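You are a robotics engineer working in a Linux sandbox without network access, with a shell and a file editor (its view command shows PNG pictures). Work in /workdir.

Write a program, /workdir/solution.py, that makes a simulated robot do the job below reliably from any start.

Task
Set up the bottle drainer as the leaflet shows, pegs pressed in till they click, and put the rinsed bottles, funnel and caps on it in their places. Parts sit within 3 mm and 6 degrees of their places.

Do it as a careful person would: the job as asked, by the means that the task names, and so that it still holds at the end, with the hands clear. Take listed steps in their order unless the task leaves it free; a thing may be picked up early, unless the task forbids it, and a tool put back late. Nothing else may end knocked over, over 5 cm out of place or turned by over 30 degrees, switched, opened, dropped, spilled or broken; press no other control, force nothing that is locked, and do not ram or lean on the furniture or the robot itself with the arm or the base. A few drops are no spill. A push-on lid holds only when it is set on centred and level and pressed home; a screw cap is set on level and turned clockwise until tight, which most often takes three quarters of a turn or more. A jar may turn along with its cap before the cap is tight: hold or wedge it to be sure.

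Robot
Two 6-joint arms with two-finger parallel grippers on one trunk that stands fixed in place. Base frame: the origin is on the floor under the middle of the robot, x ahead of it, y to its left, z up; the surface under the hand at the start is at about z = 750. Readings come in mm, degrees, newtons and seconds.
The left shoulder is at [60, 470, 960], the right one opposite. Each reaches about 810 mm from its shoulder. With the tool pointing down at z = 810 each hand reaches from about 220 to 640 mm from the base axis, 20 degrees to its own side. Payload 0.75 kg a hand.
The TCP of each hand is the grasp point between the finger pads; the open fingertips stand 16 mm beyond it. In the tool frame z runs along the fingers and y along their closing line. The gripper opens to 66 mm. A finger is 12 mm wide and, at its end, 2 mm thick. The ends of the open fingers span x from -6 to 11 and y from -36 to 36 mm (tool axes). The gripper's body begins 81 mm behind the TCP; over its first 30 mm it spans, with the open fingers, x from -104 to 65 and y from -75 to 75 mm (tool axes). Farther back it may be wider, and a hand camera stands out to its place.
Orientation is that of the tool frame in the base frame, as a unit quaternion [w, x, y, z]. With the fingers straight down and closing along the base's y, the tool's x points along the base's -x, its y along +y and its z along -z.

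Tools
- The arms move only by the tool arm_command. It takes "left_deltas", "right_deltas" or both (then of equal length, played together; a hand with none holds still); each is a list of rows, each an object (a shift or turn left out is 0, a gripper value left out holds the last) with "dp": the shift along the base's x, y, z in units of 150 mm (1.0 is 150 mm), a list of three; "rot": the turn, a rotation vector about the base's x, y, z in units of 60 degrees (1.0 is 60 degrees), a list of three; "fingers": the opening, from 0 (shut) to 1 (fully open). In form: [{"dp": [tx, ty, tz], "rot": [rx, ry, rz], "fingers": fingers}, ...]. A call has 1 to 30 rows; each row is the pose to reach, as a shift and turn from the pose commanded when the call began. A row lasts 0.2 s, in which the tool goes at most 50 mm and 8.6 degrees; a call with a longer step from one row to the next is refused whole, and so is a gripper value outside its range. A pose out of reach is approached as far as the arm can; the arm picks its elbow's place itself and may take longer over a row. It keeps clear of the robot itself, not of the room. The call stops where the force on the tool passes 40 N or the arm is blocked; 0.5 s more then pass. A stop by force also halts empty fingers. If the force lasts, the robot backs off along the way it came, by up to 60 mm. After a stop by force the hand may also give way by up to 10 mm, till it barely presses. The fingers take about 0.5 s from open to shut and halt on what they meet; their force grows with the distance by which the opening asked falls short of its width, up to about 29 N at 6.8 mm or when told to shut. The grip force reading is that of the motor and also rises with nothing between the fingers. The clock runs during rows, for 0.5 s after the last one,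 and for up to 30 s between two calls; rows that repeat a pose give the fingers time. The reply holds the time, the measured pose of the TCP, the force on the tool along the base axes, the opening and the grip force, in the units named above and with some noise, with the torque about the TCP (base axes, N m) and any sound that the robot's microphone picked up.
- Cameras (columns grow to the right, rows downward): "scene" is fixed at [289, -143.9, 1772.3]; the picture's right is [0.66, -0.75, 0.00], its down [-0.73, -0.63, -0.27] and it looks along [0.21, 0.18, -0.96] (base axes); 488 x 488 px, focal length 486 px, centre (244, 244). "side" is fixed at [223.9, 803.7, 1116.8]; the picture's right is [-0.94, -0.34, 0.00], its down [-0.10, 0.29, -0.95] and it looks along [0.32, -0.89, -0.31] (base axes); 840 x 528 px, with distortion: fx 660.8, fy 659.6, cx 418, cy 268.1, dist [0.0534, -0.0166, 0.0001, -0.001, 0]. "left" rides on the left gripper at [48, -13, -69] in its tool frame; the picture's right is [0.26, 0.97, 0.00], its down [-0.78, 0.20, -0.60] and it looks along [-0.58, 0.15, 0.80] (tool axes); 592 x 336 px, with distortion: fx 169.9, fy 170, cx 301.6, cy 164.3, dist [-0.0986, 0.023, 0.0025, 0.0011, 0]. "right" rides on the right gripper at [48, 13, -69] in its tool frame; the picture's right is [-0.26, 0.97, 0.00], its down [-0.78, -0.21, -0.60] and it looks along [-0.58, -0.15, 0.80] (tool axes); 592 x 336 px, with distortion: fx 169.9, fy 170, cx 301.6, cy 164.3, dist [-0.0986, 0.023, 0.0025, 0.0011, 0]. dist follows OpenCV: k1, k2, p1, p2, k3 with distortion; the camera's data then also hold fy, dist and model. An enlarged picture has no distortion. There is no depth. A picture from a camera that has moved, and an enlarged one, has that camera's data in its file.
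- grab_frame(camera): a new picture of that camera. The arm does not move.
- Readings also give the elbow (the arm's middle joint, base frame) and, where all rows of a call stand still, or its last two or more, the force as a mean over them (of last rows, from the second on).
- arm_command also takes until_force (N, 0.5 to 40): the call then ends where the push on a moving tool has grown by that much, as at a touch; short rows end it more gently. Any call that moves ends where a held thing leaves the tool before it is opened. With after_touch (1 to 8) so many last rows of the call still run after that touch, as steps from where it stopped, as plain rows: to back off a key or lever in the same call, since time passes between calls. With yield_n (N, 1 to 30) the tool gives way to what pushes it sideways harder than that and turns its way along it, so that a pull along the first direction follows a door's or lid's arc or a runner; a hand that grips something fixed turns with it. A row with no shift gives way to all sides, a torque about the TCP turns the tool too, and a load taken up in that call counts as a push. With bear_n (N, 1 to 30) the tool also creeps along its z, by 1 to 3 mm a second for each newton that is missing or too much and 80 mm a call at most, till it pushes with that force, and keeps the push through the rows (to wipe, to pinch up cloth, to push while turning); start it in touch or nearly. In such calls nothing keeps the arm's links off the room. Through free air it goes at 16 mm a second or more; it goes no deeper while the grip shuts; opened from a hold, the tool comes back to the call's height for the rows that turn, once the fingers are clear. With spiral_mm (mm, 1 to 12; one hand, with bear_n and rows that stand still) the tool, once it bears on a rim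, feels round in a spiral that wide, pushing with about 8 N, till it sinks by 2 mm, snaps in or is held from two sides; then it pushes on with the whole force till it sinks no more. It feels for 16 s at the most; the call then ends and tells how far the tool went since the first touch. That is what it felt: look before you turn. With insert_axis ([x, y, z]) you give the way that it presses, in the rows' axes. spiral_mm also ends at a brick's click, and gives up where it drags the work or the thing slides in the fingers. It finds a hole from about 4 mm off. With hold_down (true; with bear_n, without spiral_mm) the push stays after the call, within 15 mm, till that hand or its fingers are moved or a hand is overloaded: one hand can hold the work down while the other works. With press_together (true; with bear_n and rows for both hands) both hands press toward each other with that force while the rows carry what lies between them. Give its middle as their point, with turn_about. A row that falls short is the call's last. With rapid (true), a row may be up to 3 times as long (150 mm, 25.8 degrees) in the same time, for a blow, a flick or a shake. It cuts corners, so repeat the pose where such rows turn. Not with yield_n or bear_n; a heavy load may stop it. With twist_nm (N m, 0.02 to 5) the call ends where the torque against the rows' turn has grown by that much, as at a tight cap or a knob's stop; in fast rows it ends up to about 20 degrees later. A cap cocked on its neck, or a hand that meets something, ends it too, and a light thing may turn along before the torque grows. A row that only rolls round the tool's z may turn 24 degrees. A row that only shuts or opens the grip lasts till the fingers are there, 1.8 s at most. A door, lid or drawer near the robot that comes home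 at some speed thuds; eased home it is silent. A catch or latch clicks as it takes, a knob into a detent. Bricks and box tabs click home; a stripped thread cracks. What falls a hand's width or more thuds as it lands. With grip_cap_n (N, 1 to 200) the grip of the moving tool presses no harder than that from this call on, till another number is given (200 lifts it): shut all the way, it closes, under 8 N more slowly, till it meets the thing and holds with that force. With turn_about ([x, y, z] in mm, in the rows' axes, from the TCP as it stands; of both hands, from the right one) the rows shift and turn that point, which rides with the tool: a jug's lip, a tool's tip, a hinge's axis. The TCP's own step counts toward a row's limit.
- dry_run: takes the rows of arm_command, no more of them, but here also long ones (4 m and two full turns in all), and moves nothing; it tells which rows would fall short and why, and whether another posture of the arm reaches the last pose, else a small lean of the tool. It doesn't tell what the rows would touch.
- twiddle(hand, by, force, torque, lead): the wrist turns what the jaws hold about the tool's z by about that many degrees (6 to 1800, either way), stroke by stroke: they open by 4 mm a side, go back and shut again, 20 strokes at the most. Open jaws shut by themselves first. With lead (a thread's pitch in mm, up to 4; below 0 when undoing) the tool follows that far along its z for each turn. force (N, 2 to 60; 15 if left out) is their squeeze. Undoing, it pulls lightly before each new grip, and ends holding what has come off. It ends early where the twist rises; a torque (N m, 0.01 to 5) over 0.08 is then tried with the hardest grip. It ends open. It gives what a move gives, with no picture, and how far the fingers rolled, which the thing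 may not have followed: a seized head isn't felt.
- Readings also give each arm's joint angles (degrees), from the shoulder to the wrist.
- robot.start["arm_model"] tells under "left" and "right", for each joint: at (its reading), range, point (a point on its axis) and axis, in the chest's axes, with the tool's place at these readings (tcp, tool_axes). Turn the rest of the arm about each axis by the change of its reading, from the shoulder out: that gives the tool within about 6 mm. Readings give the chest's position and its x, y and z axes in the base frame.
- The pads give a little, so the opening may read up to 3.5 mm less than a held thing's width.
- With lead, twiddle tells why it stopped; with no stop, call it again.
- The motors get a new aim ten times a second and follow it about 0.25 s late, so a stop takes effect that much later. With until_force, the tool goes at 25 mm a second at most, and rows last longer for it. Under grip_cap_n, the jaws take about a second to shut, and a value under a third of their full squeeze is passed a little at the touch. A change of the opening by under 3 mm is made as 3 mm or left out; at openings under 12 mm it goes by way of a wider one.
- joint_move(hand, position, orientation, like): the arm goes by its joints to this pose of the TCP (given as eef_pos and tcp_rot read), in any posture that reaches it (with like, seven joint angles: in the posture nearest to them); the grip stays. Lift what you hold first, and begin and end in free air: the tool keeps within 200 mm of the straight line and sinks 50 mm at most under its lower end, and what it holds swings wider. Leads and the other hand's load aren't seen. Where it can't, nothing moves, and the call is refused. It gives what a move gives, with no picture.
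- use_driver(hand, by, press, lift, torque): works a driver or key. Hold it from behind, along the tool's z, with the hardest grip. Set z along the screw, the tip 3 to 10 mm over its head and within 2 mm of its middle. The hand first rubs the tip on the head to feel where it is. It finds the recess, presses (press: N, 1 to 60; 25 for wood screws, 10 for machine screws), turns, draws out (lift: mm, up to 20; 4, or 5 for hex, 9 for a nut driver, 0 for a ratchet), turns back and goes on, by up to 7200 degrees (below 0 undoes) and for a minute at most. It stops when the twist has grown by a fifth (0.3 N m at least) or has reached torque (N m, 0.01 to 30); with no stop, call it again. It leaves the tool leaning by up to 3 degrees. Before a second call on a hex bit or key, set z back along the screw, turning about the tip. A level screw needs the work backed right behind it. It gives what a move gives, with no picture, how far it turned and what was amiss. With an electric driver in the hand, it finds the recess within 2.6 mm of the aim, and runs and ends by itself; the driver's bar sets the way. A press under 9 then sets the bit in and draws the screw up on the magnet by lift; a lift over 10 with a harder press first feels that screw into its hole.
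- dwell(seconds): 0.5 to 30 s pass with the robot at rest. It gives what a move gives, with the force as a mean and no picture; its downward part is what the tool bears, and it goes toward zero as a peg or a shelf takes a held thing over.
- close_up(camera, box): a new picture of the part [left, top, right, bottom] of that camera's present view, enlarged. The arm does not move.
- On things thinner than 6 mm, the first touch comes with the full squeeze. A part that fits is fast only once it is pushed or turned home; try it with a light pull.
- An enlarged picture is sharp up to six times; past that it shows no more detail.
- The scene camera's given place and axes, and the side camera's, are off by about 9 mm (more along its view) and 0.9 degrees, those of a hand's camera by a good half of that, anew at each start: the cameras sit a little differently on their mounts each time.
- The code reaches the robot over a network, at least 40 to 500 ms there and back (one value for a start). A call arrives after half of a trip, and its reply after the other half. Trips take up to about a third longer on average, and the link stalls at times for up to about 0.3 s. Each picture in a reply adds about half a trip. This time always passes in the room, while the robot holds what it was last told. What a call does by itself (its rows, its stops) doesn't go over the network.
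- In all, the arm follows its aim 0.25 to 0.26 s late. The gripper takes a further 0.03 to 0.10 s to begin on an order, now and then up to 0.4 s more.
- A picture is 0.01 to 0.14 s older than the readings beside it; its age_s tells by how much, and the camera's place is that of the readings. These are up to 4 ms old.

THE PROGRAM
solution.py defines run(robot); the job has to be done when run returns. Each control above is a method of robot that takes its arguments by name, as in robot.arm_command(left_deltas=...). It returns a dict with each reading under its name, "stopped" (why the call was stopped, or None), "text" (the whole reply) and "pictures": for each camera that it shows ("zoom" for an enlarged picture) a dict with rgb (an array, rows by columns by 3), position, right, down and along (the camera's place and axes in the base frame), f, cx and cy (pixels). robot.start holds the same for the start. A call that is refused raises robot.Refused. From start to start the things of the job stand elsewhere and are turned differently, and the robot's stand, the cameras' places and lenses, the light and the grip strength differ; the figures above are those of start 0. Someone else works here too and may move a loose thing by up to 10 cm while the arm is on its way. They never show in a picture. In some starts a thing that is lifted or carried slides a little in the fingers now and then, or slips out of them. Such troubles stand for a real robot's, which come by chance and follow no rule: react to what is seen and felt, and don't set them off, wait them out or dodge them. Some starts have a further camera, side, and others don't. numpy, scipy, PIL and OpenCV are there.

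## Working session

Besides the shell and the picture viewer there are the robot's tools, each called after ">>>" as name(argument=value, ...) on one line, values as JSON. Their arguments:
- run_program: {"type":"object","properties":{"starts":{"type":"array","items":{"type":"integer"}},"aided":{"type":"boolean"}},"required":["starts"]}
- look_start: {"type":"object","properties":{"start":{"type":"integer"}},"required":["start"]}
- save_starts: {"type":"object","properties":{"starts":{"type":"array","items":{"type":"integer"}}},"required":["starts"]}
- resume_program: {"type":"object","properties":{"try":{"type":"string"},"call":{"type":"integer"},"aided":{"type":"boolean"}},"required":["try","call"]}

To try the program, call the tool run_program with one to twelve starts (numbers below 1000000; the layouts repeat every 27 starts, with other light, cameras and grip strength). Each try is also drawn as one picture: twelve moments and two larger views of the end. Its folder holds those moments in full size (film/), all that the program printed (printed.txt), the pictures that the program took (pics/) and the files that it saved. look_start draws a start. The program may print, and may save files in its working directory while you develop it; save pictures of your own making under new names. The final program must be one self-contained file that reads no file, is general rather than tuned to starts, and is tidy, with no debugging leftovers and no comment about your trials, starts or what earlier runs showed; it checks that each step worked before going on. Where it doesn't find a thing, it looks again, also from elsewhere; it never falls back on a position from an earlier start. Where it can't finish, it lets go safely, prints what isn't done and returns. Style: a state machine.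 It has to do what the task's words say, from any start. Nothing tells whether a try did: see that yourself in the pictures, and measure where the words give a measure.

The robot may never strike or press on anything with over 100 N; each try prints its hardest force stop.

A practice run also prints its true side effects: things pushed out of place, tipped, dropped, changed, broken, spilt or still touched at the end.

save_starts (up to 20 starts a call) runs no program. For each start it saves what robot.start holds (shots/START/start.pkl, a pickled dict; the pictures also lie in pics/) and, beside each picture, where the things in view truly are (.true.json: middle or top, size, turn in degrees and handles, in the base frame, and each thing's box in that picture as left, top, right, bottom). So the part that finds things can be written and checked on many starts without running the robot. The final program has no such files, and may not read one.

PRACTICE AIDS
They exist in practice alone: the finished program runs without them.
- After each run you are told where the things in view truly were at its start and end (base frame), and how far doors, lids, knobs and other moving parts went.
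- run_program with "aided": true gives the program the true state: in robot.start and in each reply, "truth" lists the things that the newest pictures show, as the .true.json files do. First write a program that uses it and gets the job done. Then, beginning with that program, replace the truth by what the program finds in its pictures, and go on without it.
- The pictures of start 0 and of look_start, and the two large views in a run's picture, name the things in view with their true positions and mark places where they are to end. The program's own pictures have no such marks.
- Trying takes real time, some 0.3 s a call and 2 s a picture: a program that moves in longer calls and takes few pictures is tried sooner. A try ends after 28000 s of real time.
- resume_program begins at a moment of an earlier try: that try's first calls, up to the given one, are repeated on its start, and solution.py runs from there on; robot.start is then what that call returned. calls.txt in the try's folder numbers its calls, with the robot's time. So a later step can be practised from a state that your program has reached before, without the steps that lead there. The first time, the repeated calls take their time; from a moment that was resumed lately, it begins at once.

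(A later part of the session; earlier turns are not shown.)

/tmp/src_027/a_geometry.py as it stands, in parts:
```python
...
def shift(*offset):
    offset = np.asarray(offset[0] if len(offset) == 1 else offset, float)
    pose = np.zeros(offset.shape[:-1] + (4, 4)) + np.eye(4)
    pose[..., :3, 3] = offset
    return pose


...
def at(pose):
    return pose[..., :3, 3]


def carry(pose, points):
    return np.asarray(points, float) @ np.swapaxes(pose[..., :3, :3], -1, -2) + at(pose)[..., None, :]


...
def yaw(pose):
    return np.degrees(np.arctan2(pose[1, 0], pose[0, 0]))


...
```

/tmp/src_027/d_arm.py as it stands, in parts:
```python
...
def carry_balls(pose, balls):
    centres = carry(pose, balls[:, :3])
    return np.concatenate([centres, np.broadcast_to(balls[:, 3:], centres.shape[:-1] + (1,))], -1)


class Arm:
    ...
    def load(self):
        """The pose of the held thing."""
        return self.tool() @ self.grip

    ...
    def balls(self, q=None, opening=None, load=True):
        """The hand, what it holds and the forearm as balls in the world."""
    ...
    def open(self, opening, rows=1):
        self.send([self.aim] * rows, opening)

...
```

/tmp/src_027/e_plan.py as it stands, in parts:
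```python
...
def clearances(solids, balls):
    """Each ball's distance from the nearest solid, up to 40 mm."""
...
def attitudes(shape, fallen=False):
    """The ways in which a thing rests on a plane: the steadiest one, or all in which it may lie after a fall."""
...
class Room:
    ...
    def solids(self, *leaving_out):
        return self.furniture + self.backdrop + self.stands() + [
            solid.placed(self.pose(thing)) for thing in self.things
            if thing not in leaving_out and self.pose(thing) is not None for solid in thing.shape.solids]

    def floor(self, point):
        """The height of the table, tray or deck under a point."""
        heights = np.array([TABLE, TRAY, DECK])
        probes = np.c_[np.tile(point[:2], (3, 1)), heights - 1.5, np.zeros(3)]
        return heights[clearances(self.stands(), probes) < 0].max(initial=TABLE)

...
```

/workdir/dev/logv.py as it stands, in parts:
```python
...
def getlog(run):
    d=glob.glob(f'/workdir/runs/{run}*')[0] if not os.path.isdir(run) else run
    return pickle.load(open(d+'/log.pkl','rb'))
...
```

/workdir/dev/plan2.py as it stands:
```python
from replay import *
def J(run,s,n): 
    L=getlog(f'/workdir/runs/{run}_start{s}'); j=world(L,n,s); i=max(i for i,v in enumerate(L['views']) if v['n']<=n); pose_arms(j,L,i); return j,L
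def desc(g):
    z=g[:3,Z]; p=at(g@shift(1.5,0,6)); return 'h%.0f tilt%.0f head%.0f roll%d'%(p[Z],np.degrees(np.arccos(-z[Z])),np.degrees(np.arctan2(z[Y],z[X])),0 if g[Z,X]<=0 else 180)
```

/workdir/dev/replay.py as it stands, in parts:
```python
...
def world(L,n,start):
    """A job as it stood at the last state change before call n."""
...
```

```bash
cd /workdir; cat src/g_job.py
```

```text
# ---------------------------------------------------------------- the job

STRAIGHT_DOWN = np.array([0, 0, -1.0])
END_FOR_END = shift(0, 0, CAP.top) @ spin(X, 180)
SLANT = .55, -.5, -.67                                          # of the left camera's sight for an overview
HAUNTS = [(-20, 0), (-170, 0), (0, 290), (-150, 290), (0, -290), (-150, -290)]      # from the drainer's middle
MOST_TRIES, MOST_TROUBLES, MOST_REVIEWS = 8, 40, 3
WELL_SET, TOLERANCE, AMISS = np.array([(1.9, 3.6), (3, 6), (3.4, 5.3)])     # mm and degrees


def above(height):
    return shift(0, 0, height)


class Job:
    """The state machine. Each state is a method that returns the next one."""

    def __init__(self, robot):
        self.arms = self.right, self.left = Arm(robot, 'right'), Arm(robot, 'left')
        self.right.partner, self.left.partner = self.left, self.right
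        self.room = Room(leaflet())
        self.eyes = Eyes(robot, self.arms, self.room)
        self.thing = self.arm = None
        self.calibrated, self.too_far, self.drop = False, False, 0.0
        self.troubles = self.reviews = 0
        self.lost_at = np.zeros(2)

    # ---- getting about

    def parking(self, arm):
        return arm.joints(shift(250, 590 * arm.side, 1090) @ aimed(0, 0))

    def park(self, arm):
        if np.abs(arm.q - self.parking(arm)).max() > 5:
            arm.trim = np.zeros(6)
            arm.follow(route(self.room, arm, self.parking(arm))[0] + [self.parking(arm)])

    def way_to(self, arm, q, opening=None, ahead=()):
        """Waypoints to a posture; an idle hand makes room for it and for the postures ahead."""
        if not np.isfinite(q).all():
            raise Trouble(f'the {arm.name} arm cannot reach there')
        path, spare = route(self.room, arm, q, opening)
        near = min(gap_between(arm.balls(posture), arm.partner.balls()) for posture in (q, *ahead))
        if (spare < 0 or near < 30) and not arm.partner.held:
            self.park(arm.partner)
            path, spare = route(self.room, arm, q, opening)
        if spare < -20:
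            raise Trouble(f'there is no free way for the {arm.name} arm')
        arm.trim = np.zeros(6)
        return path

    def travel(self, arm, q, opening=None):
        arm.follow(self.way_to(arm, q, opening) + [q] * 3, opening)

    def approach(self, arm, tool, goal, opening=None):
        """Travels to a pose and comes to rest there, ready to go on toward a goal."""
        path = self.way_to(arm, arm.joints(tool), opening, arm.joints(between(tool, goal, 2)))
        onward = at(goal) - at(tool)
        arm.settle(tool, 15 * onward / norm(onward), rounds=1, path=path, opening=opening)

    def station(self, watcher, postures):
        """Takes an idle hand to the first of some postures to which the way is free."""
        for q in postures[:8]:
            if np.abs(q - watcher.q).max() < 4:
                return
            path, spare = route(self.room, watcher, q, OPEN)
            if spare >= 0:
                return watcher.follow(path + [q] * 3, OPEN)
        self.park(watcher)

    # ---- handling

    def close_on(self, arm, pose, grip):
        """Slides the fingers round the thing and closes them, which brings it to the middle between them."""
        thing, tool = self.thing, pose @ grip
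        arm.engaged = thing.shape
        arm.steer(tool @ shift(0, 0, -30))
        arm.steer(tool)
        if at(inv(tool) @ arm.tool())[Z] < -1.5:
            arm.steer(tool)
        if norm(at(arm.tool()) - at(tool)) > 7:
            raise Trouble(f'the fingers do not get round the {thing.name}')
        if not arm.close(thing.shape):
            raise Trouble(f'the fingers did not close on the {thing.name}')
        arm.held, arm.grip = thing, twist(untwist(inv(arm.tool()) @ tool) * [1, 0, 1, 0, 1, 0]) @ inv(grip)
        self.arm, thing.pose, thing.seat, thing.slot, thing.fallen = arm, None, None, None, False

    def release(self, arm, distance=STANDOFF):
        """Opens the fingers and draws them back from what they are round."""
        arm.open(max(arm.opening, loose(arm.engaged)), rows=2)
        arm.held = arm.engaged = None
        arm.glide(-distance * arm.tool()[:3, Z])

    def place(self):
        return self.room.deck @ self.thing.place

    def tool_for(self, pose):
        """The tool's pose that gives the held thing a pose from its place."""
        return self.place() @ pose @ inv(self.arm.grip)

    def offset(self, point=(0, 0, 0), pose=np.eye(4)):
        """How far a point of the held thing is from where a pose from its place would have it."""
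        return (carry(inv(self.place()) @ self.arm.load(), [point]) - carry(pose, [point]))[0]

    def regrip(self, arm, fit):
        """Takes from a fit how the thing sits in the fingers, and tells by how much it has slid."""
        if fit.support < SURE:
            raise Trouble(f'the {self.thing.name} is not to be made out in the fingers')
        slide = self.thing.shape.apart(fit.pose, arm.load())
        arm.grip = inv(arm.tool()) @ fit.pose
        return slide

    def measure(self, spread=IN_HAND):
        """Finds where the deck is and how the thing sits in the fingers."""
        arm, thing = self.arm, self.thing
        if not arm.holds(thing.shape):
            raise Trouble(f'the {thing.name} has left the fingers')
        return self.regrip(arm, self.eyes.fit_held(self.eyes.compare(arm, thing, arm.load()), arm, spread))

    def centre(self, pose, point, within, spread=IN_HAND):
        """Brings the held thing to a pose from its place, till the pictures have a point of it right."""
        arm = self.arm
        for leeway in (1, 1, 1.3, 1.6, 2):
            miss = change(arm.tool(), self.tool_for(pose))
            if norm(miss[:3]) > 3.5 or norm(miss[3:]) > 1.2:
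                arm.steer(self.tool_for(pose), 4)
            arm.creep(self.tool_for(pose), carry(arm.grip, [point])[0], .6 * within)
            if self.measure(spread) < 2.5 * leeway and norm(self.offset(point, pose)[:2]) < within * leeway:
                return
        raise Trouble(f'the {self.thing.name} does not come to rest over its place')

    # ---- the states that prepare

    def start(self):
        for arm in self.arms:
            arm.rest_at(arm.q - [0, 12, 0, 0, 0, 0])
            arm.follow([self.parking(arm) - [0, 12, 0, 0, 0, 0], self.parking(arm)], OPEN)
        return self.survey

    def survey(self):
        """Finds the drainer, the trays and the parts in the scene camera's pictures."""
        for arm in self.arms:
            self.park(arm)
        if not self.eyes.find_drainer('scene'):
            arm = self.left if self.right.held else self.right
            self.station(arm, overlooks(self.room, arm, WORKPLACE[0], STRAIGHT_DOWN))
            if not self.eyes.find_drainer(arm.name):
                raise Trouble('the drainer is not to be seen')
            self.park(arm)
        self.eyes.find_parts()
        if not self.calibrated:
            return self.calibrate
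        return self.draw_near if self.too_far and self.troubles < 3 else self.choose

    def calibrate(self):
        """Each hand's camera looks at the deck from several postures, which shows its arm's errors."""
        eyes, room, sightings, deck = self.eyes, self.room, [], self.room.deck
        for arm in self.arms:
            self.park(arm.partner)
            q, _ = lookouts(room, arm, at(deck), (230, 290, 360), 42)
            postures, count = telling_postures(arm, q[self.troubles::self.troubles + 1], deck, 6), 0
            for posture in postures:
                self.travel(arm, posture, OPEN)
                doubt = 18 if count > 1 else 45
                view = eyes.look(arm.name, around(DRAINER, deck, doubt))
                fit = eyes.search_deck(view, deck, at(deck), (doubt + 10,) * 2, yaw(deck) + np.arange(-8, 9, 4),
                                       [20, 20, 15, 4, 4, 5])
                if fit.support > .85:
                    doubts = fit.doubts + np.diag([.3, .3, .3, .05, .05, .05]) ** 2
                    sightings.append((arm, arm.q, inv(view.pose) @ fit.pose, np.linalg.cholesky(inv(doubts)).T))
                    deck, misses = fit_errors(self.arms, sightings, deck)
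                    count += 1
                elif len(postures) < 11:
                    postures.append(posture)
            if count < 4 or (misses > 5 + 2 * self.troubles).sum() > 1:
                raise Trouble(f'the {arm.name} camera did not see the drainer well')
        correction = deck @ inv(room.deck)
        eyes.scene = correction @ eyes.scene
        room.move(correction)
        self.calibrated, self.too_far = True, room.deck[X, 3] + max(room.deck[Y, 3], 0) > 550
        return self.draw_near if self.too_far else self.choose

    def draw_near(self):
        """Pulls a drainer that stands at the end of the arms' reach a little nearer, by its front wall."""
        arm, room = self.right, self.room
        tilts, rolls = grid([15, 22, 30, 38, 45], [0, 180]).T
        tools = shift(np.outer(8.5 * np.sin(np.radians(tilts)) - 5.5, [0, 0, 1])) @ aimed(90, tilts, rolls)
        tools = room.deck @ shift(-93, 0, 0) @ tools @ shift(-1.5, 0, -16)
        tool = tools[np.argmin(strain(arm.joints(above(LIFT) @ tools)) + tilts / 100)]
        self.approach(arm, above(LIFT) @ tool, tool, 26)
        arm.settle(above(LIFT) @ tool, 12 * STRAIGHT_DOWN)
        arm.engaged = DRAINER
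        arm.steer(tool)
        if not arm.close(DRAINER):
            raise Trouble('the fingers did not close on the wall of the drainer')
        self.too_far = False
        arm.glide(-44 * room.deck[:3, X], pace=4)
        arm.ease()
        self.release(arm)
        return self.survey

    # ---- the states that bring a part

    def choose(self):
        """Goes on with the first part of the leaflet that is not in its place."""
        if self.arm and self.arm.held:
            return self.align if self.thing.tries < MOST_TRIES and self.troubles < MOST_TROUBLES else self.relay
        due = [thing for thing in self.room.things if not thing.done and thing.tries < MOST_TRIES
               and (thing.base is None or thing.base.done) and self.troubles < MOST_TROUBLES]
        self.thing = due[0] if due else None
        if self.thing is None:
            return self.review if self.reviews < MOST_REVIEWS else self.finish
        if self.thing.seat is not None:
            return self.fetch
        self.room.allot(self.thing)
        return self.seek if self.thing.fallen or self.thing.tries > 2 and self.thing.slot is None else self.fetch

    def seek(self):
        """Looks from three sides for a thing that has fallen, first where it is likeliest to be."""
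        thing, room = self.thing, self.room
        guess, thing.pose = thing.pose, None
        spots = [] if guess is None else [carry(guess, [thing.shape.middle])[0, :2]]
        spots += sorted(room.centre + HAUNTS, key=lambda spot: norm(spot - self.lost_at))
        for spot in spots:
            for arm in self.arms:
                self.station(arm, overlooks(room, arm, spot, np.multiply(SLANT, [1, arm.side, 1])))
            thing.pose, guess = self.eyes.find_fallen(thing, spot, guess), None
            if thing.pose is not None:
                room.make_way(thing)
                return self.fetch
        raise Trouble(f'the {thing.name} is not to be seen')

    def fetch(self):
        """Looks at the thing from close by, takes it and lifts it."""
        thing, room = self.thing, self.room
        guess, lift = room.pose(thing), LIFT if thing.seat is None else hover_height(thing) + 8
        (_, arm, grip, _), passing = room.fetching(self.arms, thing)
        self.approach(arm, guess @ grip @ shift(0, 0, -STANDOFF), guess @ grip, roomy(thing.shape))
        view = self.eyes.look(arm.name, around(thing.shape, guess, 12))
        fit = self.eyes.fit_loose([view], thing, guess)
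        if fit.support < SURE:
            thing.seat, thing.slot = None, None if thing.tries else thing.slot
            raise Trouble(f'the {thing.name} is not where it was')
        if thing.shape is CAP and upturned(view, fit.pose):
            thing.pose, thing.seat, thing.tries = fit.pose @ END_FOR_END, None, thing.tries + 1
            return self.fetch if thing.tries < MOST_TRIES else self.choose
        self.close_on(arm, fit.pose, grip)
        arm.glide([0, 0, lift])
        return self.passing() if passing else self.align

    def passing(self):
        """The state that leads to another grip."""
        finals = [move for arm in self.arms for move in self.room.final_grips(arm, self.thing)]
        in_the_air, by_table = regrip_costs(self.thing, Move(0, self.arm, inv(self.arm.grip)), finals)
        return self.hand_over if in_the_air < by_table else self.relay

    def hand_over(self):
        """One hand gives the thing to the other in the air."""
        thing, giver, taker = self.thing, self.arm, self.arm.partner
        first = Move(0, giver, inv(giver.grip))
        seconds = second_grips(thing.shape, first, self.room.final_grips(taker, thing))
        pose, grip = self.room.meeting(thing, first, seconds[:8])
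        self.travel(giver, giver.joints(pose @ first.grip))
        tool = giver.load() @ grip
        self.approach(taker, tool @ shift(0, 0, -2 * STANDOFF), tool, roomy(thing.shape))
        taker.steer(giver.load() @ grip @ shift(0, 0, -STANDOFF), 10)
        views = [self.eyes.look(arm.name, around(thing.shape, giver.load(), 12)) for arm in (giver, taker)]
        views[0].doubt, views[1].doubt = (.3, .1), ARMS_APART
        fit = self.eyes.fit_held(views, giver)
        if self.regrip(giver, fit) > 12:
            raise Trouble(f'the {thing.name} has slid in the fingers')
        self.close_on(taker, fit.last, grip)
        self.release(giver, 2 * STANDOFF)
        return self.align

    def relay(self):
        """Lays the thing on a free spot, for either hand to take it anew."""
        arm, thing = self.arm, self.thing
        tool, rest = self.room.relay(arm)
        self.approach(arm, above(LIFT) @ tool, tool)
        arm.settle(above(LIFT) @ tool, 12 * STRAIGHT_DOWN)
        arm.steer(tool)
        thing.pose, thing.relayed, thing.tries = rest, True, thing.tries + 1
        self.release(arm)
        return self.choose

    # ---- the states that set a part

    def align(self):
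        """Brings the held thing to rest straight over its place."""
        arm, thing, room = self.arm, self.thing, self.room
        shape, hover = thing.shape, hover_height(thing)
        cost, _, grip, self.drop = room.sets(arm, thing, inv(arm.grip)[None])[0]
        if not np.isfinite(cost):
            thing.tries += 1
            return self.passing() if thing.tries % 3 else self.relay
        arm.grip = inv(grip)
        ways = np.array([self.tool_for(above(height)) for height in (hover + 12, hover / 2, self.drop)])
        self.approach(arm, ways[0], ways[-1])
        axis = carry(ways @ arm.grip, np.outer(np.linspace(0, shape.top, 4), [0, 0, 1]))
        self.station(arm.partner, outposts(room, arm, ways, axis))
        if self.measure() > 12:
            raise Trouble(f'the {thing.name} has slid in the fingers')
        if shape is RAIL:
            return self.lay
        self.centre(above(hover), [0, 0, shape.corners[:, Z].min()], 1.0 if shape.kind == 'peg' else 2.0)
        return self.press if shape.kind == 'peg' else self.lower

    def press(self):
        """Presses a peg home, till it is heard to snap in.

        The tip goes in on the shoulder's side of the hole, since a trailing elbow and a touch both turn it outward.
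        """
        arm, thing = self.arm, self.thing
        arm.sounds, point = '', at(self.place())
        inward = (at(arm.shoulder) - point) * [1, 1, 0]
        entry = shift(inward / norm(inward) * (.7 - .4 * arm.way[2])) @ self.tool_for(above(12))
        aims = arm.commands(np.r_[arm.line(arm.tool(), entry, 2), arm.line(entry, self.tool_for(above(4)), 3)])
        arm.push(np.r_[aims, aims[[-1] * 3]], point, [0] * len(aims) + [2, 3, 3])
        entered = self.offset()[Z] < 9.5
        for forces in ([6, 8, 10, 12, 12], [14, 16, 16], [18, 20, 22, 22]) if entered else ():
            if 'snap' not in arm.sounds:
                arm.push(aims[-1], point, forces)
        arm.ease()
        if 'snap' not in arm.sounds:
            raise Trouble(f'the {thing.name} did not snap in')
        thing.clicked = True
        return self.let_go

    def lay(self):
        """Lets the rail down into its trough, a corner first."""
        arm, way = self.arm, rail_way(self.arm.side)
        self.centre(way[0], [0, 0, 0], 1.2)
        arm.steer(self.tool_for(way[1]), 3)
        tools = self.tool_for(way)
        lines = [arm.line(first, second, 2) for first, second in zip(tools[1:], tools[2:])]
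        arm.follow(np.concatenate([np.r_[line, line[-1:]] for line in lines]))
        arm.push(arm.aim, at(self.place()), [1, 2, 3, 3])
        seated = self.offset()[Z] < 3.5
        arm.ease()
        if not seated:
            raise Trouble(f'the {self.thing.name} did not go down into its trough')
        return self.let_go

    def lower(self):
        """Brings a bottle, the funnel or a cap down over its peg or stud."""
        arm, thing, hover = self.arm, self.thing, hover_height(self.thing)
        for height in (hover - 24, self.drop + 40, self.drop + 12) if thing.shape is not CAP else ():
            if self.drop < height < self.offset()[Z] - 2:
                arm.steer(self.tool_for(above(height)))
                if thing.shape.kind == 'bottle' and height == hover - 24:
                    self.measure()
                if self.offset()[Z] > height + 7 or norm(self.offset()[:2]) > 7:
                    raise Trouble(f'the {thing.name} did not go down over its peg')
        return self.set_down

    def set_down(self):
        """The last millimetres: nothing guides a bottle or a cap, so it is centred by sight."""
        arm, thing = self.arm, self.thing
        if thing.shape is CAP:
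            self.centre(above(3), [0, 0, thing.shape.top], 1.0)
        elif thing.shape is not FUNNEL:
            self.centre(above(4), [0, 0, thing.shape.top], 1.0, STEADY)
        if self.offset()[Z] > self.drop + 4.5:
            arm.steer(self.tool_for(above(self.drop + 2)))
        if self.offset()[Z] > self.drop + 7:
            raise Trouble(f'the {thing.name} did not go down into its place')
        return self.let_go

    def let_go(self):
        arm, thing = self.arm, self.thing
        off = level(inv(self.place()) @ arm.load(), 0)
        thing.seat = thing.place @ (off if thing.shape.soft else np.eye(4))
        self.release(arm)
        return self.check

    def check(self):
        """Looks at how the thing sits, now that it is let go."""
        thing, room = self.thing, self.room
        thing.done = thing.clicked
        views = self.eyes.compare(self.arm, thing, room.pose(thing))
        fit = self.eyes.fit_seated(views, thing)
        if fit.support < SURE:
            if thing.clicked:
                return self.choose
            thing.seat = None
            raise Trouble(f'the {thing.name} is not in its place')
        thing.seat = inv(room.deck) @ fit.pose
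        leeway = max(ramp(thing.tries, 2, 6), {'funnel': 1, 'peg': .3, 'rail': .3}.get(thing.shape.kind, 0))
        if thing.within(WELL_SET + leeway * (TOLERANCE - WELL_SET)):
            thing.done = True
            return self.choose
        thing.tries += 1
        if thing.clicked:
            return self.straighten if thing.tries < 4 else self.choose
        return self.adjust if thing.shape.soft and thing.miss()[0] < 14 and thing.tries < MOST_TRIES else self.choose

    def adjust(self):
        """Takes a bottle or cap that sits askew once more, without lifting it off its peg or stud."""
        arm, thing = self.arm, self.thing
        self.close_on(arm, self.room.pose(thing), inv(arm.grip))
        arm.glide([0, 0, 6], 3)
        if thing.shape is not CAP:
            arm.steer(self.tool_for(above(10)), 3)
            arm.steer(self.tool_for(above(hover_height(thing) - 30)))
        self.measure()
        return self.lower

    def straighten(self):
        """Takes a peg that leans in its hole by its tip and stands it upright."""
        arm, grip = self.arm, inv(self.arm.grip)
        self.close_on(arm, self.room.pose(self.thing), above(self.thing.shape.top - 13 - grip[Z, 3]) @ grip)
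        self.measure()
        arm.creep(self.tool_for(np.eye(4)), [0, 0, 0], .5)
        return self.let_go

    # ---- the states that end

    def review(self):
        """Looks over the drainer from both sides, for a part that has been shifted since it was set."""
        room, eyes = self.room, self.eyes
        self.reviews += 1
        for arm in self.arms:
            self.station(arm, overlooks(room, arm, at(room.deck), np.multiply(SLANT, [1, arm.side, 1])))
        views = eyes.compare(self.right, room.things[0], room.deck @ room.things[0].place)
        tops = [thing for thing in room.things if thing.done and not thing.clicked and thing.shape is not RAIL]
        for thing in tops:
            fit = eyes.fit_seated(views, thing)
            if fit.support > .75:
                thing.seat = inv(room.deck) @ fit.pose
                thing.done = thing.within(AMISS)
            elif fit.support < .5 and fit.seen > 40:
                thing.seat, thing.done, thing.tries = None, False, thing.tries + 1
        return self.finish if all(thing.done for thing in tops) else self.survey

    def recover(self):
        """After a step that failed: frees the hands, then looks anew."""
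        arm, thing = self.arm, self.thing
        self.troubles += 1
        if thing:
            thing.tries += 1
        if arm:
            self.lost_at = at(arm.tool())[:2]
        for hand in self.arms:
            hand.rest_at(hand.q - give(hand.q)[0])
            if hand.engaged and not (hand is arm and hand.held and not thing.clicked and hand.close(thing.shape)):
                self.release(hand)
        if thing and thing.clicked and thing.seat is None:
            thing.seat = thing.place
        found = self.room.deck is not None and self.eyes.find_drainer('scene')
        if not (arm and arm.held):
            return self.survey
        offset, hover = self.offset(), hover_height(thing)
        if norm(offset[:2]) < 60 and offset[Z] < hover + 5:
            arm.glide([0, 0, hover + 12 - offset[Z]])
        return self.choose if found else self.survey

    def finish(self):
        for arm in self.arms:
            if arm.engaged:
                self.release(arm)
            self.park(arm)


def run(robot):
    job = Job(robot)
    state, failures = job.start, 0
    while state and failures < MOST_TROUBLES + 10:
        try:
            state = state()
        except (Trouble, robot.Refused) as trouble:
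            print(f'{state.__name__}: {trouble}')
            failures += 1
            state = job.recover if failures < MOST_TROUBLES + 6 else job.finish
    undone = [thing.name for thing in job.room.things if not thing.done]
    print('Not done: ' + ', '.join(undone) if undone else 'The drainer is set up and loaded.')
```

```bash
cd /workdir; cat dev/hooks.py dev/all.py dev/replay.py dev/e4.py dev/e5.py dev/plan4.py dev/e2.py
```

```text
# ---- development hooks
import pickle,time,traceback,os
np.set_printoptions(precision=2,suppress=True,linewidth=200)
class G: fits=[]; views=[]; calls=[]; job=None; t=0; n=0; truth={}; resume=None; lines=[]; summary=[]; most=30; loud=False
G.drop=0; G.plan=None; G.state=None
def inject(name,kw):
    j=G.job
    if not G.drop or name!='arm_command' or not j or not j.arm or not j.arm.held or G.state not in('align','hand_over','relay'): return False
    if G.plan is None:
        rng=np.random.default_rng(int(abs(j.left.robot.start['left_eef_pos'][0])*10)+G.seed)
        G.plan={t.name:int(rng.integers(0,24)) for t in j.room.things if rng.random()<G.drop*G.kinds.get(t.shape.kind,1)}
    rows=kw.get(j.arm.name+'_deltas'); t=j.arm.held.name
    if rows is None or t not in G.plan or 'fingers' in rows[0]: return False
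    if G.plan[t]>=len(rows): G.plan[t]-=len(rows); return False
    k=G.plan.pop(t); del rows[k+2:]
    for r in rows[k:]: r['fingers']=min(1,(j.arm.held.shape.width+14)/66)
    G.summary.append(f'{G.n} DROP {t}'); return True
class Spy:
    def __init__(s,r): s.r=r; s.start=r.start; s.Refused=r.Refused
    def __getattr__(s,name):
        def call(**kw):
            G.n+=1; cut=inject(name,kw); r=getattr(s.r,name)(**kw); G.t=r.get('time',G.t)
            if cut: r=dict(r,stopped='INJECTED drop')
            if r.get('truth'): G.truth=r['truth']
            if name in('arm_command','joint_move'):
                extra=[l for l in r['text'].split('\n') if not l.startswith(('left','right','time','chest'))]
                if any(extra): say('  reply:',' | '.join(extra))
            else: G.pic=r.get('pictures')
            return r
        return call
def say(*a):
    G.lines.append('[%d %.0f] '%(G.n,G.t)+' '.join(map(str,a)))
    if G.loud or os.environ.get('LOUD'): print(G.lines[-1],flush=True)
_look=Eyes.look
def look(s,camera,*a,**k):
    v=_look(s,camera,*a,**k); v.id=len(G.views)
    G.views.append(dict(n=G.n,camera=camera,jpg=cv2.imencode('.png',v.raw)[1],lens=v.lens,q={h:x.q.copy() for h,x in s.arms.items()},opening={h:x.opening for h,x in s.arms.items()},truth=G.truth,pose=v.pose.copy()))
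    return v
Eyes.look=look
_fit=Fit.__init__
def fit(s,views,shape,colour,guess,spread,about=None,reach=6.,squeeze=np.eye(4),floor=0.):
    _fit(s,views,shape,colour,guess,spread,about,reach,squeeze,floor)
    name=[k for k,v in globals().items() if v is shape][0]
    G.fits.append(dict(n=G.n,views=[(v.id,v.pose.copy(),cv2.imencode('.png',np.minimum(v.clear,65535).clip(0).astype(np.uint16))[1],G.job.eyes.white[v.camera].copy()) for v in views],shape=name,colour=colour,guess=guess,spread=spread,about=about,reach=reach,floor=floor,doubts=[v.doubt for v in views],squeeze=squeeze,far=s.last,pose=s.pose,support=s.support,seen=s.seen))
    say('    fit#%d'%(len(G.fits)-1),name,colour,[v.camera for v in views],'sup %.2f/%d'%(s.support,s.seen),change(guess@shift(shape.middle),s.pose@shift(shape.middle)).round(1))
Fit.__init__=fit
_send=Arm.send
def send(s,path,opening=None,**k):
    a0=s.aim.copy(); _send(s,path,opening,**k)
    G.calls.append(dict(n=G.n,t=G.t,h=s.name,path=np.array(path),a0=a0,aim=s.aim.copy(),q=s.q.copy(),way=s.way.copy(),trim=s.trim.copy(),opening=s.opening,held=s.held and s.held.name,F=s.reply[s.name+'_ft_force'],M=s.reply[s.name+'_wrist_torque'],who=traceback.extract_stack()[-2].name))
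Arm.send=send
_settle=Arm.settle
def settle(s,tool,*a,**k):
    n=G.n; _settle(s,tool,*a,**k); say('    settle',s.name,G.n-n,'err',change(tool,s.tool()),'q',s.q.round(0))
Arm.settle=settle
def state_of(j):
    return dict(arms={a.name:{k:getattr(a,k) for k in('errors','mount','aim','way','trim','grip')}|{'held':a.held and a.held.name,'engaged':a.engaged is not None} for a in j.arms},
      deck=j.room.deck,centre=j.room.centre,solids={k:[(s.pose,s.half,s.radius) for s in getattr(j.room,k)] for k in('backdrop','trays')},
      things={t.name:(t.pose,t.seat,t.slot,t.done,t.tries,t.clicked) for t in j.room.things},flags={t.name:(t.relayed,t.fallen) for t in j.room.things},scene=j.eyes.scene,white=dict(j.eyes.white),thing=j.thing and j.thing.name,arm=j.arm and j.arm.name,
      extra={k:v for k,v in vars(j).items() if isinstance(v,(np.ndarray,float,int))})
def restore(j,st):
    for a in j.arms:
        d=dict(st['arms'][a.name]); h=d.pop('held'); vars(a).update(d); a.errors=np.r_[a.errors,np.zeros(17-len(a.errors))]; a.held=h and thing(h); a.engaged=thing(st['thing']).shape if a.engaged else None
    j.room.deck=st['deck']; j.room.centre=st['centre']; j.eyes.scene=st['scene']; j.eyes.white=st['white']; vars(j).update(st['extra'])
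    for k,v in st['solids'].items(): setattr(j.room,k,[Solid(*s) for s in v])
    for t in j.room.things: t.pose,t.seat,t.slot,t.done,t.tries,t.clicked=st["things"][t.name]
    for t in j.room.things: t.relayed,t.fallen=st.get('flags',{}).get(t.name,(False,False))
    j.thing=st['thing'] and thing(st['thing']); j.arm=st['arm'] and getattr(j,st['arm'])
STATES={}
def mark(name):
    STATES[G.n]=pickle.loads(pickle.dumps(dict(state_of(G.job),state=name)))
def dump(): pickle.dump(dict(views=G.views,fits=G.fits,calls=G.calls,states=STATES),open('log.pkl','wb'))
def thing(name): return [t for t in G.job.room.things if t.name==name][0]
def desc(g):
    z=g[:3,Z]; p=at(g@shift(1.5,0,6)); return 'h%.0f tilt%.0f head%.0f roll%d'%(p[Z],np.degrees(np.arccos(-z[Z])),np.degrees(np.arctan2(z[Y],z[X])),0 if g[Z,X]<=0 else 180)
def machine(j,stop=None):
    state=getattr(j,G.resume[1]['state']) if G.resume else j.start
    while state:
        name=G.state=state.__name__; mark(name)
        if stop and stop(j,name): break
        if name!='choose': say('==',name,j.thing and j.thing.name,j.arm and j.arm.held and j.arm.name+' '+desc(inv(j.arm.grip)) or '','cpu %.0f'%time.process_time())
        try: state=state()
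        except (Trouble,j.left.robot.Refused) as trouble:
            say('TROUBLE',name,j.thing and j.thing.name,trouble); G.summary.append(f'{G.n} {name} {j.thing and j.thing.name}: {trouble}')
            state=j.recover if j.troubles<G.most else None
        if name=='check' and j.thing.seat is not None:
            say('  seat',untwist(inv(j.thing.place)@j.thing.seat),'miss',np.array(j.thing.miss()))
            if not j.thing.done or state==j.straighten: G.summary.append(f'{G.n} redo {j.thing.name} {np.array(j.thing.miss())}')
        if name=='survey': say('  found',' '.join(t.name+str(carry(t.pose,[t.shape.middle])[0].round().astype(int)) if t.pose is not None else t.name+'?' for t in j.room.things if t.seat is None and t.slot is None))
        if name=='calibrate': say('  errors',j.right.errors,j.left.errors,'deck',at(j.room.deck),yaw(j.room.deck))
def dev(body):
    def run(robot):
        spy=Spy(robot)
        if G.resume:
            G.n=G.resume[0]; spy.start=dict(spy.dwell(seconds=.5)); spy.start['pictures']={c:spy.grab_frame(camera=c)['pictures'][c] for c in('scene','left','right')}
        G.job=Job(spy)
        if G.resume: restore(G.job,G.resume[1])
        try: body(G.job)
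        except Exception: traceback.print_exc(file=__import__('sys').stdout); G.summary.append(traceback.format_exc()[-400:])
        finally:
            dump(); open('trace.txt','w').write('\n'.join(G.lines)+'\n')
            print('SUMMARY done %d/18;'%sum(t.done for t in G.job.room.things),' | '.join(G.summary)[:1500])
    return run
_measure=Job.measure
def measure(j,*x):
    r=_measure(j,*x); a=j.arm; say('  measure slide %.1f'%r,'offset',j.offset().round(1),'top',j.offset([0,0,j.thing.shape.top])[:2].round(1),'turn',change(j.tool_for(np.eye(4)),a.tool())[3:].round(1)); return r
Job.measure=measure
_steer=Arm.steer
def steer(s,tool,*a,**k): _steer(s,tool,*a,**k); say('    steer',s.name,'err',change(tool,s.tool()))
Arm.steer=steer
_push=Arm.push
def push(s,aims,point,forces): _push(s,aims,point,forces); say('    push',forces[-1],'offset',G.job.offset(),'F',s.reply[s.name+'_ft_force'])
Arm.push=push
_close=Arm.close
def close(s,*a,**k):
    r=_close(s,*a,**k); say('    gripped',s.name,s.opening,'N',s.reply[s.name+'_finger_force']); return r
Arm.close=close
_creep=Arm.creep
def creep(s,tool,point,*a,**k):
    n=G.n; e=lambda:change(tool@shift(point),s.tool()@shift(point)); e0=e(); _creep(s,tool,point,*a,**k); say('    creep',G.n-n,e0[:3].round(1),'->',e().round(1))
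Arm.creep=creep
_fetching=Room.fetching
def fetching(s,*a):
    m,p=_fetching(s,*a); say('    plan cost %.1f'%m.cost,m.arm.name,desc(m.grip),'passing' if p else ''); return m,p
Room.fetching=fetching
_seated=Eyes.fit_seated
def seated(s,views,t):
    f=_seated(s,views,t); say('    seated',t.name,'sup %.2f/%d'%(f.support,f.seen),untwist(inv(s.room.deck@t.place)@f.pose).round(1)); return f
Eyes.fit_seated=seated
run=dev(machine)
"""Replays logged looks with the present source."""
from fin import *
import types
class Stub: pass
def world(L,n,start):
    """A job as it stood at the last state change before call n."""
    r=Stub(); r.start=load(start%27); j=Job(r); st=L['states'][max(k for k in L['states'] if k<n)]
    by={t.name:t for t in j.room.things}
    for a in j.arms:
        d=dict(st['arms'][a.name]); h=d.pop('held'); vars(a).update(d); a.held=h and by[h]; a.errors=np.r_[a.errors,0,0][:17]
    j.room.deck=st['deck']; j.room.centre=st['centre']; j.eyes.scene=st['scene']; j.eyes.white=st['white']
    for k,v in st['solids'].items(): setattr(j.room,k,[Solid(*s) for s in v])
    for t in j.room.things: t.pose,t.seat,t.slot,t.done,t.tries,t.clicked=st["things"][t.name]
    j.thing=st['thing'] and by[st['thing']]; j.state=st['state']; j.used=[]
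    def look(camera,points,whole=False):
        i=[i for i in j.ids if L['views'][i]['camera']==camera][0]; v=mkview(L,i,white=j.eyes.white[camera]); v.id=i
        v.hide_balls(np.concatenate([arm.balls(load=False)+[0,0,0,1.5 if arm.name==camera else 4] for arm in j.arms]))
        j.used.append(v); return v
    j.eyes.look=look
    return j
def pose_arms(j,L,i):
    for a in j.arms: a.q=L['views'][i]['q'][a.name]; a.opening=L['views'][i]['opening'][a.name]
def true_offset(L,ids,thing,near):
    """True offset of the thing's middle from its place, tilt and turn"""
    tr=[t for i in ids for t in L['views'][i]['truth'] or []]; d=[t for t in tr if t['name']=='bottle drainer']
    name={'peg':'long peg','rail':'cap rail','cap':'rinsed cap','funnel':'small funnel'}.get(thing.shape.kind,'rinsed '+thing.name)
    c=[t for t in tr if t['name']==name and norm(t['centre']-near)<25]
    if not d or not c or 'short' in thing.name: return None
    t=min(c,key=lambda t:norm(t['centre']-near)); D=shift(*d[0]['centre'][:2],DECK)@spin(Z,d[0]['yaw']+90)
    return np.r_[at(inv(D@thing.place@shift(thing.shape.middle))@shift(t['centre'])),min(t['tilt'],180-t['tilt']),(t['yaw']-d[0]['yaw']+90)%180-90]
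def compares(run,start):
    """Yields (job, arm, logged fit, index) for each three-camera comparison"""
    L=getlog(f'/workdir/runs/{run}_start{start}')
    for k,f in enumerate(L['fits']):
        if len(f['views'])>1 and f['shape']!='DRAINER' and L['views'][f['views'][0][0]+1]['camera']=='scene':
            i=f['views'][0][0]; j=world(L,L['views'][i]['n'],start); j.ids=[i,i+1,i+2]; pose_arms(j,L,i); arm=getattr(j,L['views'][i]['camera'])
            if j.state=='adjust': j.thing.seat=None; arm.held=j.thing
            if arm.held: arm.grip=inv(arm.tool())@f['guess']
            j.L=L; j.true=true_offset(L,j.ids,j.thing,carry(f['pose'],[j.thing.shape.middle])[0])
            yield j,arm,f,k
def est(deck,thing,pose):
    e=inv(deck@thing.place)@pose
    return np.r_[carry(e,[thing.shape.middle])[0]-thing.shape.middle,np.degrees(np.arccos(min(1,e[2,2]))),(yaw(e)+90)%180-90]
STARTS=[0,1,2,3,4,6,8,10,13,15,18,19]
from replay import *
def d(g):
    z=g[:3,Z]; p=at(g@shift(1.5,0,7)); return 'h%.0f tilt%.0f roll%d'%(p[Z],np.degrees(np.arccos(-z[Z])),0 if g[Z,X]<=0 else 180)
L=getlog('028_start127'); j=world(L,320,127); a=j.left; R=j.room; t=j.thing
for x in j.arms: x.q=[c for c in L['calls'] if c['n']<=319 and c['h']==x.name][-1]['q']
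print(j.state,at(R.deck),yaw(R.deck),j.right.errors.round(1))
for x in j.arms: print(x.name,[('%.1f'%m.cost,d(m.grip)) for m in R.final_grips(x,t)])
for k in L['states']:
    s=L['states'][k]
    if s['state'] in('fetch',) and s['thing']=='funnel': print(k,at(s['things']['funnel'][0]).round())
poses,_,ts=grips(t.shape); poses=poses[np.isfinite(ts)]
for x in j.arms:
  for p,m in zip(poses,R.sets(x,t,poses)):
    q=x.joints(shift(0,0,np.array([m.drop,142]).reshape(2,1)[0,0])@R.deck@t.place@m.grip); q2=x.joints(shift(0,0,142)@R.deck@t.place@m.grip); print(x.name,d(p),'%.1f'%m.cost,m.drop,q.round(),q2.round()) if m.cost<60 else 0
from replay import *
def d(g):
    z=g[:3,Z]; p=at(g@shift(1.5,0,7)); return 'h%.0f tilt%.0f roll%d'%(p[Z],np.degrees(np.arccos(-z[Z])),0 if g[Z,X]<=0 else 180)
L=getlog('028_start127'); j=world(L,320,127); a=j.left; R=j.room; t=j.thing; shape=t.shape
for x in j.arms: x.q=[c for c in L['calls'] if c['n']<=319 and c['h']==x.name][-1]['q']
poses=R.resting_places(t); fin=R.final_grips(j.right,t)[:5]; solids=R.solids(t)
G,tc,_=grips(shape)
for p in poses:
    o=at(p)-at(R.deck)
    if o[0]<-60 and -80<o[1]<200:
        tk=min(m.cost+R.takes(m.arm,t,m.grip[None],p)[0].cost for m in fin)
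        tools=p@shape.turns@inv(a.grip); ways=np.stack([tools,shift(0,0,LIFT)@tools,tools@shift(0,0,-STANDOFF)],1)
        c=rate(a,ways,loose(shape),solids)
        al=R.takes(a,t,G,p); k=np.argsort([m.cost for m in al])[:3]
        print(o.round(),'take %.1f'%tk,'lay %.1f stoop %.1f'%(c.min(),stooping(a,tools).min()),[('%.1f'%al[i].cost,d(al[i].grip)) for i in k])
t.pose=L['states'][313]['things']['funnel'][0]; a.held=None
print([('%.1f'%(m.cost+c),d(m.grip)) for m,c in zip(R.takes(a,t,G),tc) if m.cost<20])
from plan3 import *
def one(s):
    j=setup(s); R=j.room; out=[]; t0=time.time(); notes=''
    for t in R.things:
        R.allot(t)
        try:
            m,p=R.fetching(j.arms,t); o='%.0f%s'%(m.cost,m.arm.name[0])
            if p:
                j.arm,j.thing=m.arm,t; m.arm.held,m.arm.grip=t,inv(m.grip); t.pose=None
                if j.passing()==j.relay:
                    t1=time.time(); tool,t.pose=R.relay(m.arm); t1=time.time()-t1; m.arm.held=None; t.relayed=True
                    m2,p2=R.fetching(j.arms,t); o+='T'
                    notes+=' | %s %s up%.2f %.1f%s%s %.0fs'%(t.name[:6],(carry(t.pose,[t.shape.middle])[0]-at(R.deck)).round(),t.pose[Z,Z],m2.cost,m2.arm.name[0],'+'*int(p2),t1)
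                else:
                    o+='+'; first=Move(0,m.arm,m.grip); pose,grip=R.meeting(t,first,second_grips(t.shape,first,R.final_grips(m.arm.partner,t))[:8]); notes+=' '+str(carry(pose,[t.shape.middle])[0].round().astype(int))
                m.arm.held=None
            out.append(o)
        except Trouble as e: out.append('XX'); notes+=str(e)
        t.seat,t.pose,t.slot=t.place,None,None
    return '%2d (%3.0f,%4.0f) '%(s,*at(R.deck)[:2])+' '.join('%-3s'%o for o in out)+notes
if __name__=='__main__':
    with mp.Pool(2) as p: print('\n'.join(p.map(one,[int(a) for a in sys.argv[1:]] or range(27),1)))
from replay import *
import multiprocessing as mp
def one(d):
    L=pickle.load(open(d+'/log.pkl','rb')); by={}
    for k,f in enumerate(L['fits']):
        if f['shape'].endswith('PEG') and len(f['views'])==1 and L['views'][f['views'][0][0]]['camera']!='scene':
            st=L['states'][max(m for m in L['states'] if m<f['n'])]
            if st['state']=='fetch' and st['things'][st['thing']][2] is not None: by.setdefault(f['views'][0][0],[]).append(f)
    out=d[14:]+' '
    for i,fs in by.items():
        sh=globals()[fs[0]['shape']]; g=fs[0]['guess']
        b=max(fs,key=lambda f:f['support']*ramp(f['seen'],0,40)-.15*ramp(sh.apart(f['pose'],g),1,6))
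        o=[c['opening'] for c in L['calls'] if c['n']>b['n'] and c['who']=='close'][0]
        out+='| %5.1f %5.1f %.2f/%-2d %.1f '%(*(at(b['pose'])-at(g))[:2],b['support'],len(fs),o)
    return out
if __name__=='__main__':
    with mp.Pool(2) as p: print('\n'.join(p.map(one,sorted(glob.glob('/workdir/runs/024*')+glob.glob('/workdir/runs/028*')))))
```

```bash
cd /workdir/dev; export OMP_NUM_THREADS=1 OPENBLAS_NUM_THREADS=1; cat > e6.py <<'EOF'
from replay import *
L=getlog('028_start127'); j=world(L,320,127); a=j.left; R=j.room; t=j.thing; shape=t.shape
print(at(R.deck),yaw(R.deck),R.centre,shape.half if hasattr(shape,'half') else '', shape.balls[:,3].max(), np.abs(shape.balls[:,:2]).max())
rests=attitudes(shape)
for dx in range(-200,-130,6):
    row=''
    for dy in range(-200,201,24):
        spot=np.r_[R.centre+[dx,dy],0]; spot[Z]=R.floor(spot)
        p=shift(spot-carry(rests,[shape.middle])[:,0]*[1,1,0])@rests
        b=carry_balls(shift(0,0,12)@p,shape.balls[::3])
        row+=' %5.1f'%clearances(R.solids(t),b).min()
    print(dx,row)
EOF
python e6.py; cat plan3.py; python - <<'EOF'
import json,glob
for s in (0,19,4,8):
    t=json.load(open(f'/workdir/shots/{s}/pics/000_scene.true.json')) if glob.glob(f'/workdir/shots/{s}/pics/000_scene.true.json') else None
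    if t: print(s,[(x['name'],x.get('centre') or x.get('top'),x.get('size')) for x in (t if isinstance(t,list) else t['things']) if 'cap' not in x['name'] and 'bottle' not in x['name'] and 'peg' not in x['name']])
EOF
```

```text
[561.91 -37.73 770.5 ] 1.2166602488295801 [599.17 -33.28]  4.0 24.5
-200   -4.5  -4.5   0.2  12.0  12.0  12.0  12.0  12.0  12.0  12.0  12.0  12.0  12.0  12.0  -2.8   1.2  -4.6
-194   -4.4  -4.3   0.4  12.0  12.0  12.0  12.0  12.0  12.0  12.0  12.0  12.0  12.0  12.0  -3.1   0.1  -9.6
-188   -4.4  -2.6   0.7  12.0  12.0  12.0  12.0  12.0  12.0  12.0  12.0  12.0  12.0  12.0  -4.0  -4.9  -9.6
-182   -4.5  -2.3   0.9  12.0  12.0  12.0  12.0  12.0  12.0  12.0  12.0  12.0  12.0  12.0  -3.8  -7.2 -10.7
-176   -4.5  -4.4   1.1  12.0  12.0  12.0  12.0  12.0  12.0  11.8  11.3  10.8  10.3   9.7  -4.0  -6.8 -16.7
-170   -4.4  -4.4   1.3   8.8   8.3   7.8   7.3   6.8   6.3   5.8   5.3   4.8   4.3   3.7  -4.0  -6.5 -17.6
-164   -4.4  -2.1   1.6   2.8   2.3   1.8   1.3   0.8   0.3  -0.2  -0.7  -1.2  -1.7  -2.3  -4.0  -6.1 -17.9
-158   -4.4  -1.5   1.8  -3.2  -3.7  -4.2  -4.7  -5.2  -5.7  -6.2  -6.7  -7.2  -7.7  -8.3  -4.0  -7.2 -18.3
-152   -4.4  -1.2   2.0  -8.5  -8.5  -8.5  -8.5  -8.5  -8.5  -8.5  -8.5  -8.5  -8.5  -8.5  -4.0  -6.9 -18.7
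-146   -0.1  -1.0  -2.9  -8.5  -8.5  -8.5  -8.5  -8.5  -8.5  -8.5  -8.5  -8.5  -8.6  -8.5  -8.1  -6.5 -17.5
-140    0.1  -0.8  -7.6  -8.5 -10.0 -10.0 -10.1 -10.1 -10.1 -10.2 -10.2 -10.3 -10.3  -8.5  -8.5  -6.1 -17.9
-134    0.1  -0.6  -7.5  -8.5 -10.0 -10.0  -4.6   3.5  -5.7   2.3  -5.6   1.9  -4.7   4.4  -8.5  -5.8 -18.3
"""plans every layout from the truth; prints costs"""
from plan2 import *
from fake import *
import multiprocessing as mp
def setup(s):
    r=Stub(); r.start=load(s); j=Job(r); tr=truth(s); fill(j.room,tr); R=j.room
    f=[t for t in R.things if t.name=='funnel'][0].pose; rail=R.things[3].pose
    for t in R.things:
        if t.pose is None:
            off={'pink':(-8,149,17),'green':(-8,74,17),'yellow':(-163,149,15.5),'orange':(-163,74,15.5),'purple':(-163,-1,15.5)}.get(t.colour)
            t.pose=f@shift(*off)@spin(Y,-90)@shift(0,0,-t.shape.top/2) if off else max([rail@shift(-66,y,0) for y in(96,48,0,-48,-96)],key=lambda p:min([norm(at(p)-at(o.pose)) for o in R.things if o.shape is CAP and o.pose is not None]+[99]))
    if R.deck[0,3]+max(0,R.deck[1,3])>550: R.deck=R.deck@shift(-36,0,0); R.centre=at(R.deck)[:2]
    for a in j.arms: a.q=j.parking(a)
    return j
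def one(s):
    j=setup(s); R=j.room; out=[]; t0=time.time()
    for t in R.things:
        R.allot(t)
        try: m,p=R.fetching(j.arms,t); out.append('%.0f%s%s'%(m.cost,m.arm.name[0],'+'*int(p)))
        except Trouble: out.append('XX')
        t.seat,t.pose,t.slot=t.place,None,None
    return '%2d (%3.0f,%4.0f) '%(s,*at(R.deck)[:2])+' '.join('%-4s'%o for o in out)+' %.0fs'%(time.time()-t0)
if __name__=='__main__':
    print(' '*14+' '.join('%-4s'%(t.name[:1]+t.name.split()[1][:1] if 'peg' in t.name else t.name.replace('cap ','')[:4]) for t in leaflet()))
    with mp.Pool(2) as p: print('\n'.join(p.map(one,[int(a) for a in sys.argv[1:]] or range(27),1)))
0 [('small funnel', [621.0, 209.0, 787.0], [57.0, 57.0, 66.0])]
19 [('small funnel', [627.0, 175.0, 787.0], [57.0, 57.0, 66.0])]
4 [('small funnel', [511.0, 166.0, 787.0], [57.0, 57.0, 66.0])]
8 [('small funnel', [460.0, 208.0, 787.0], [57.0, 57.0, 66.0])]
```

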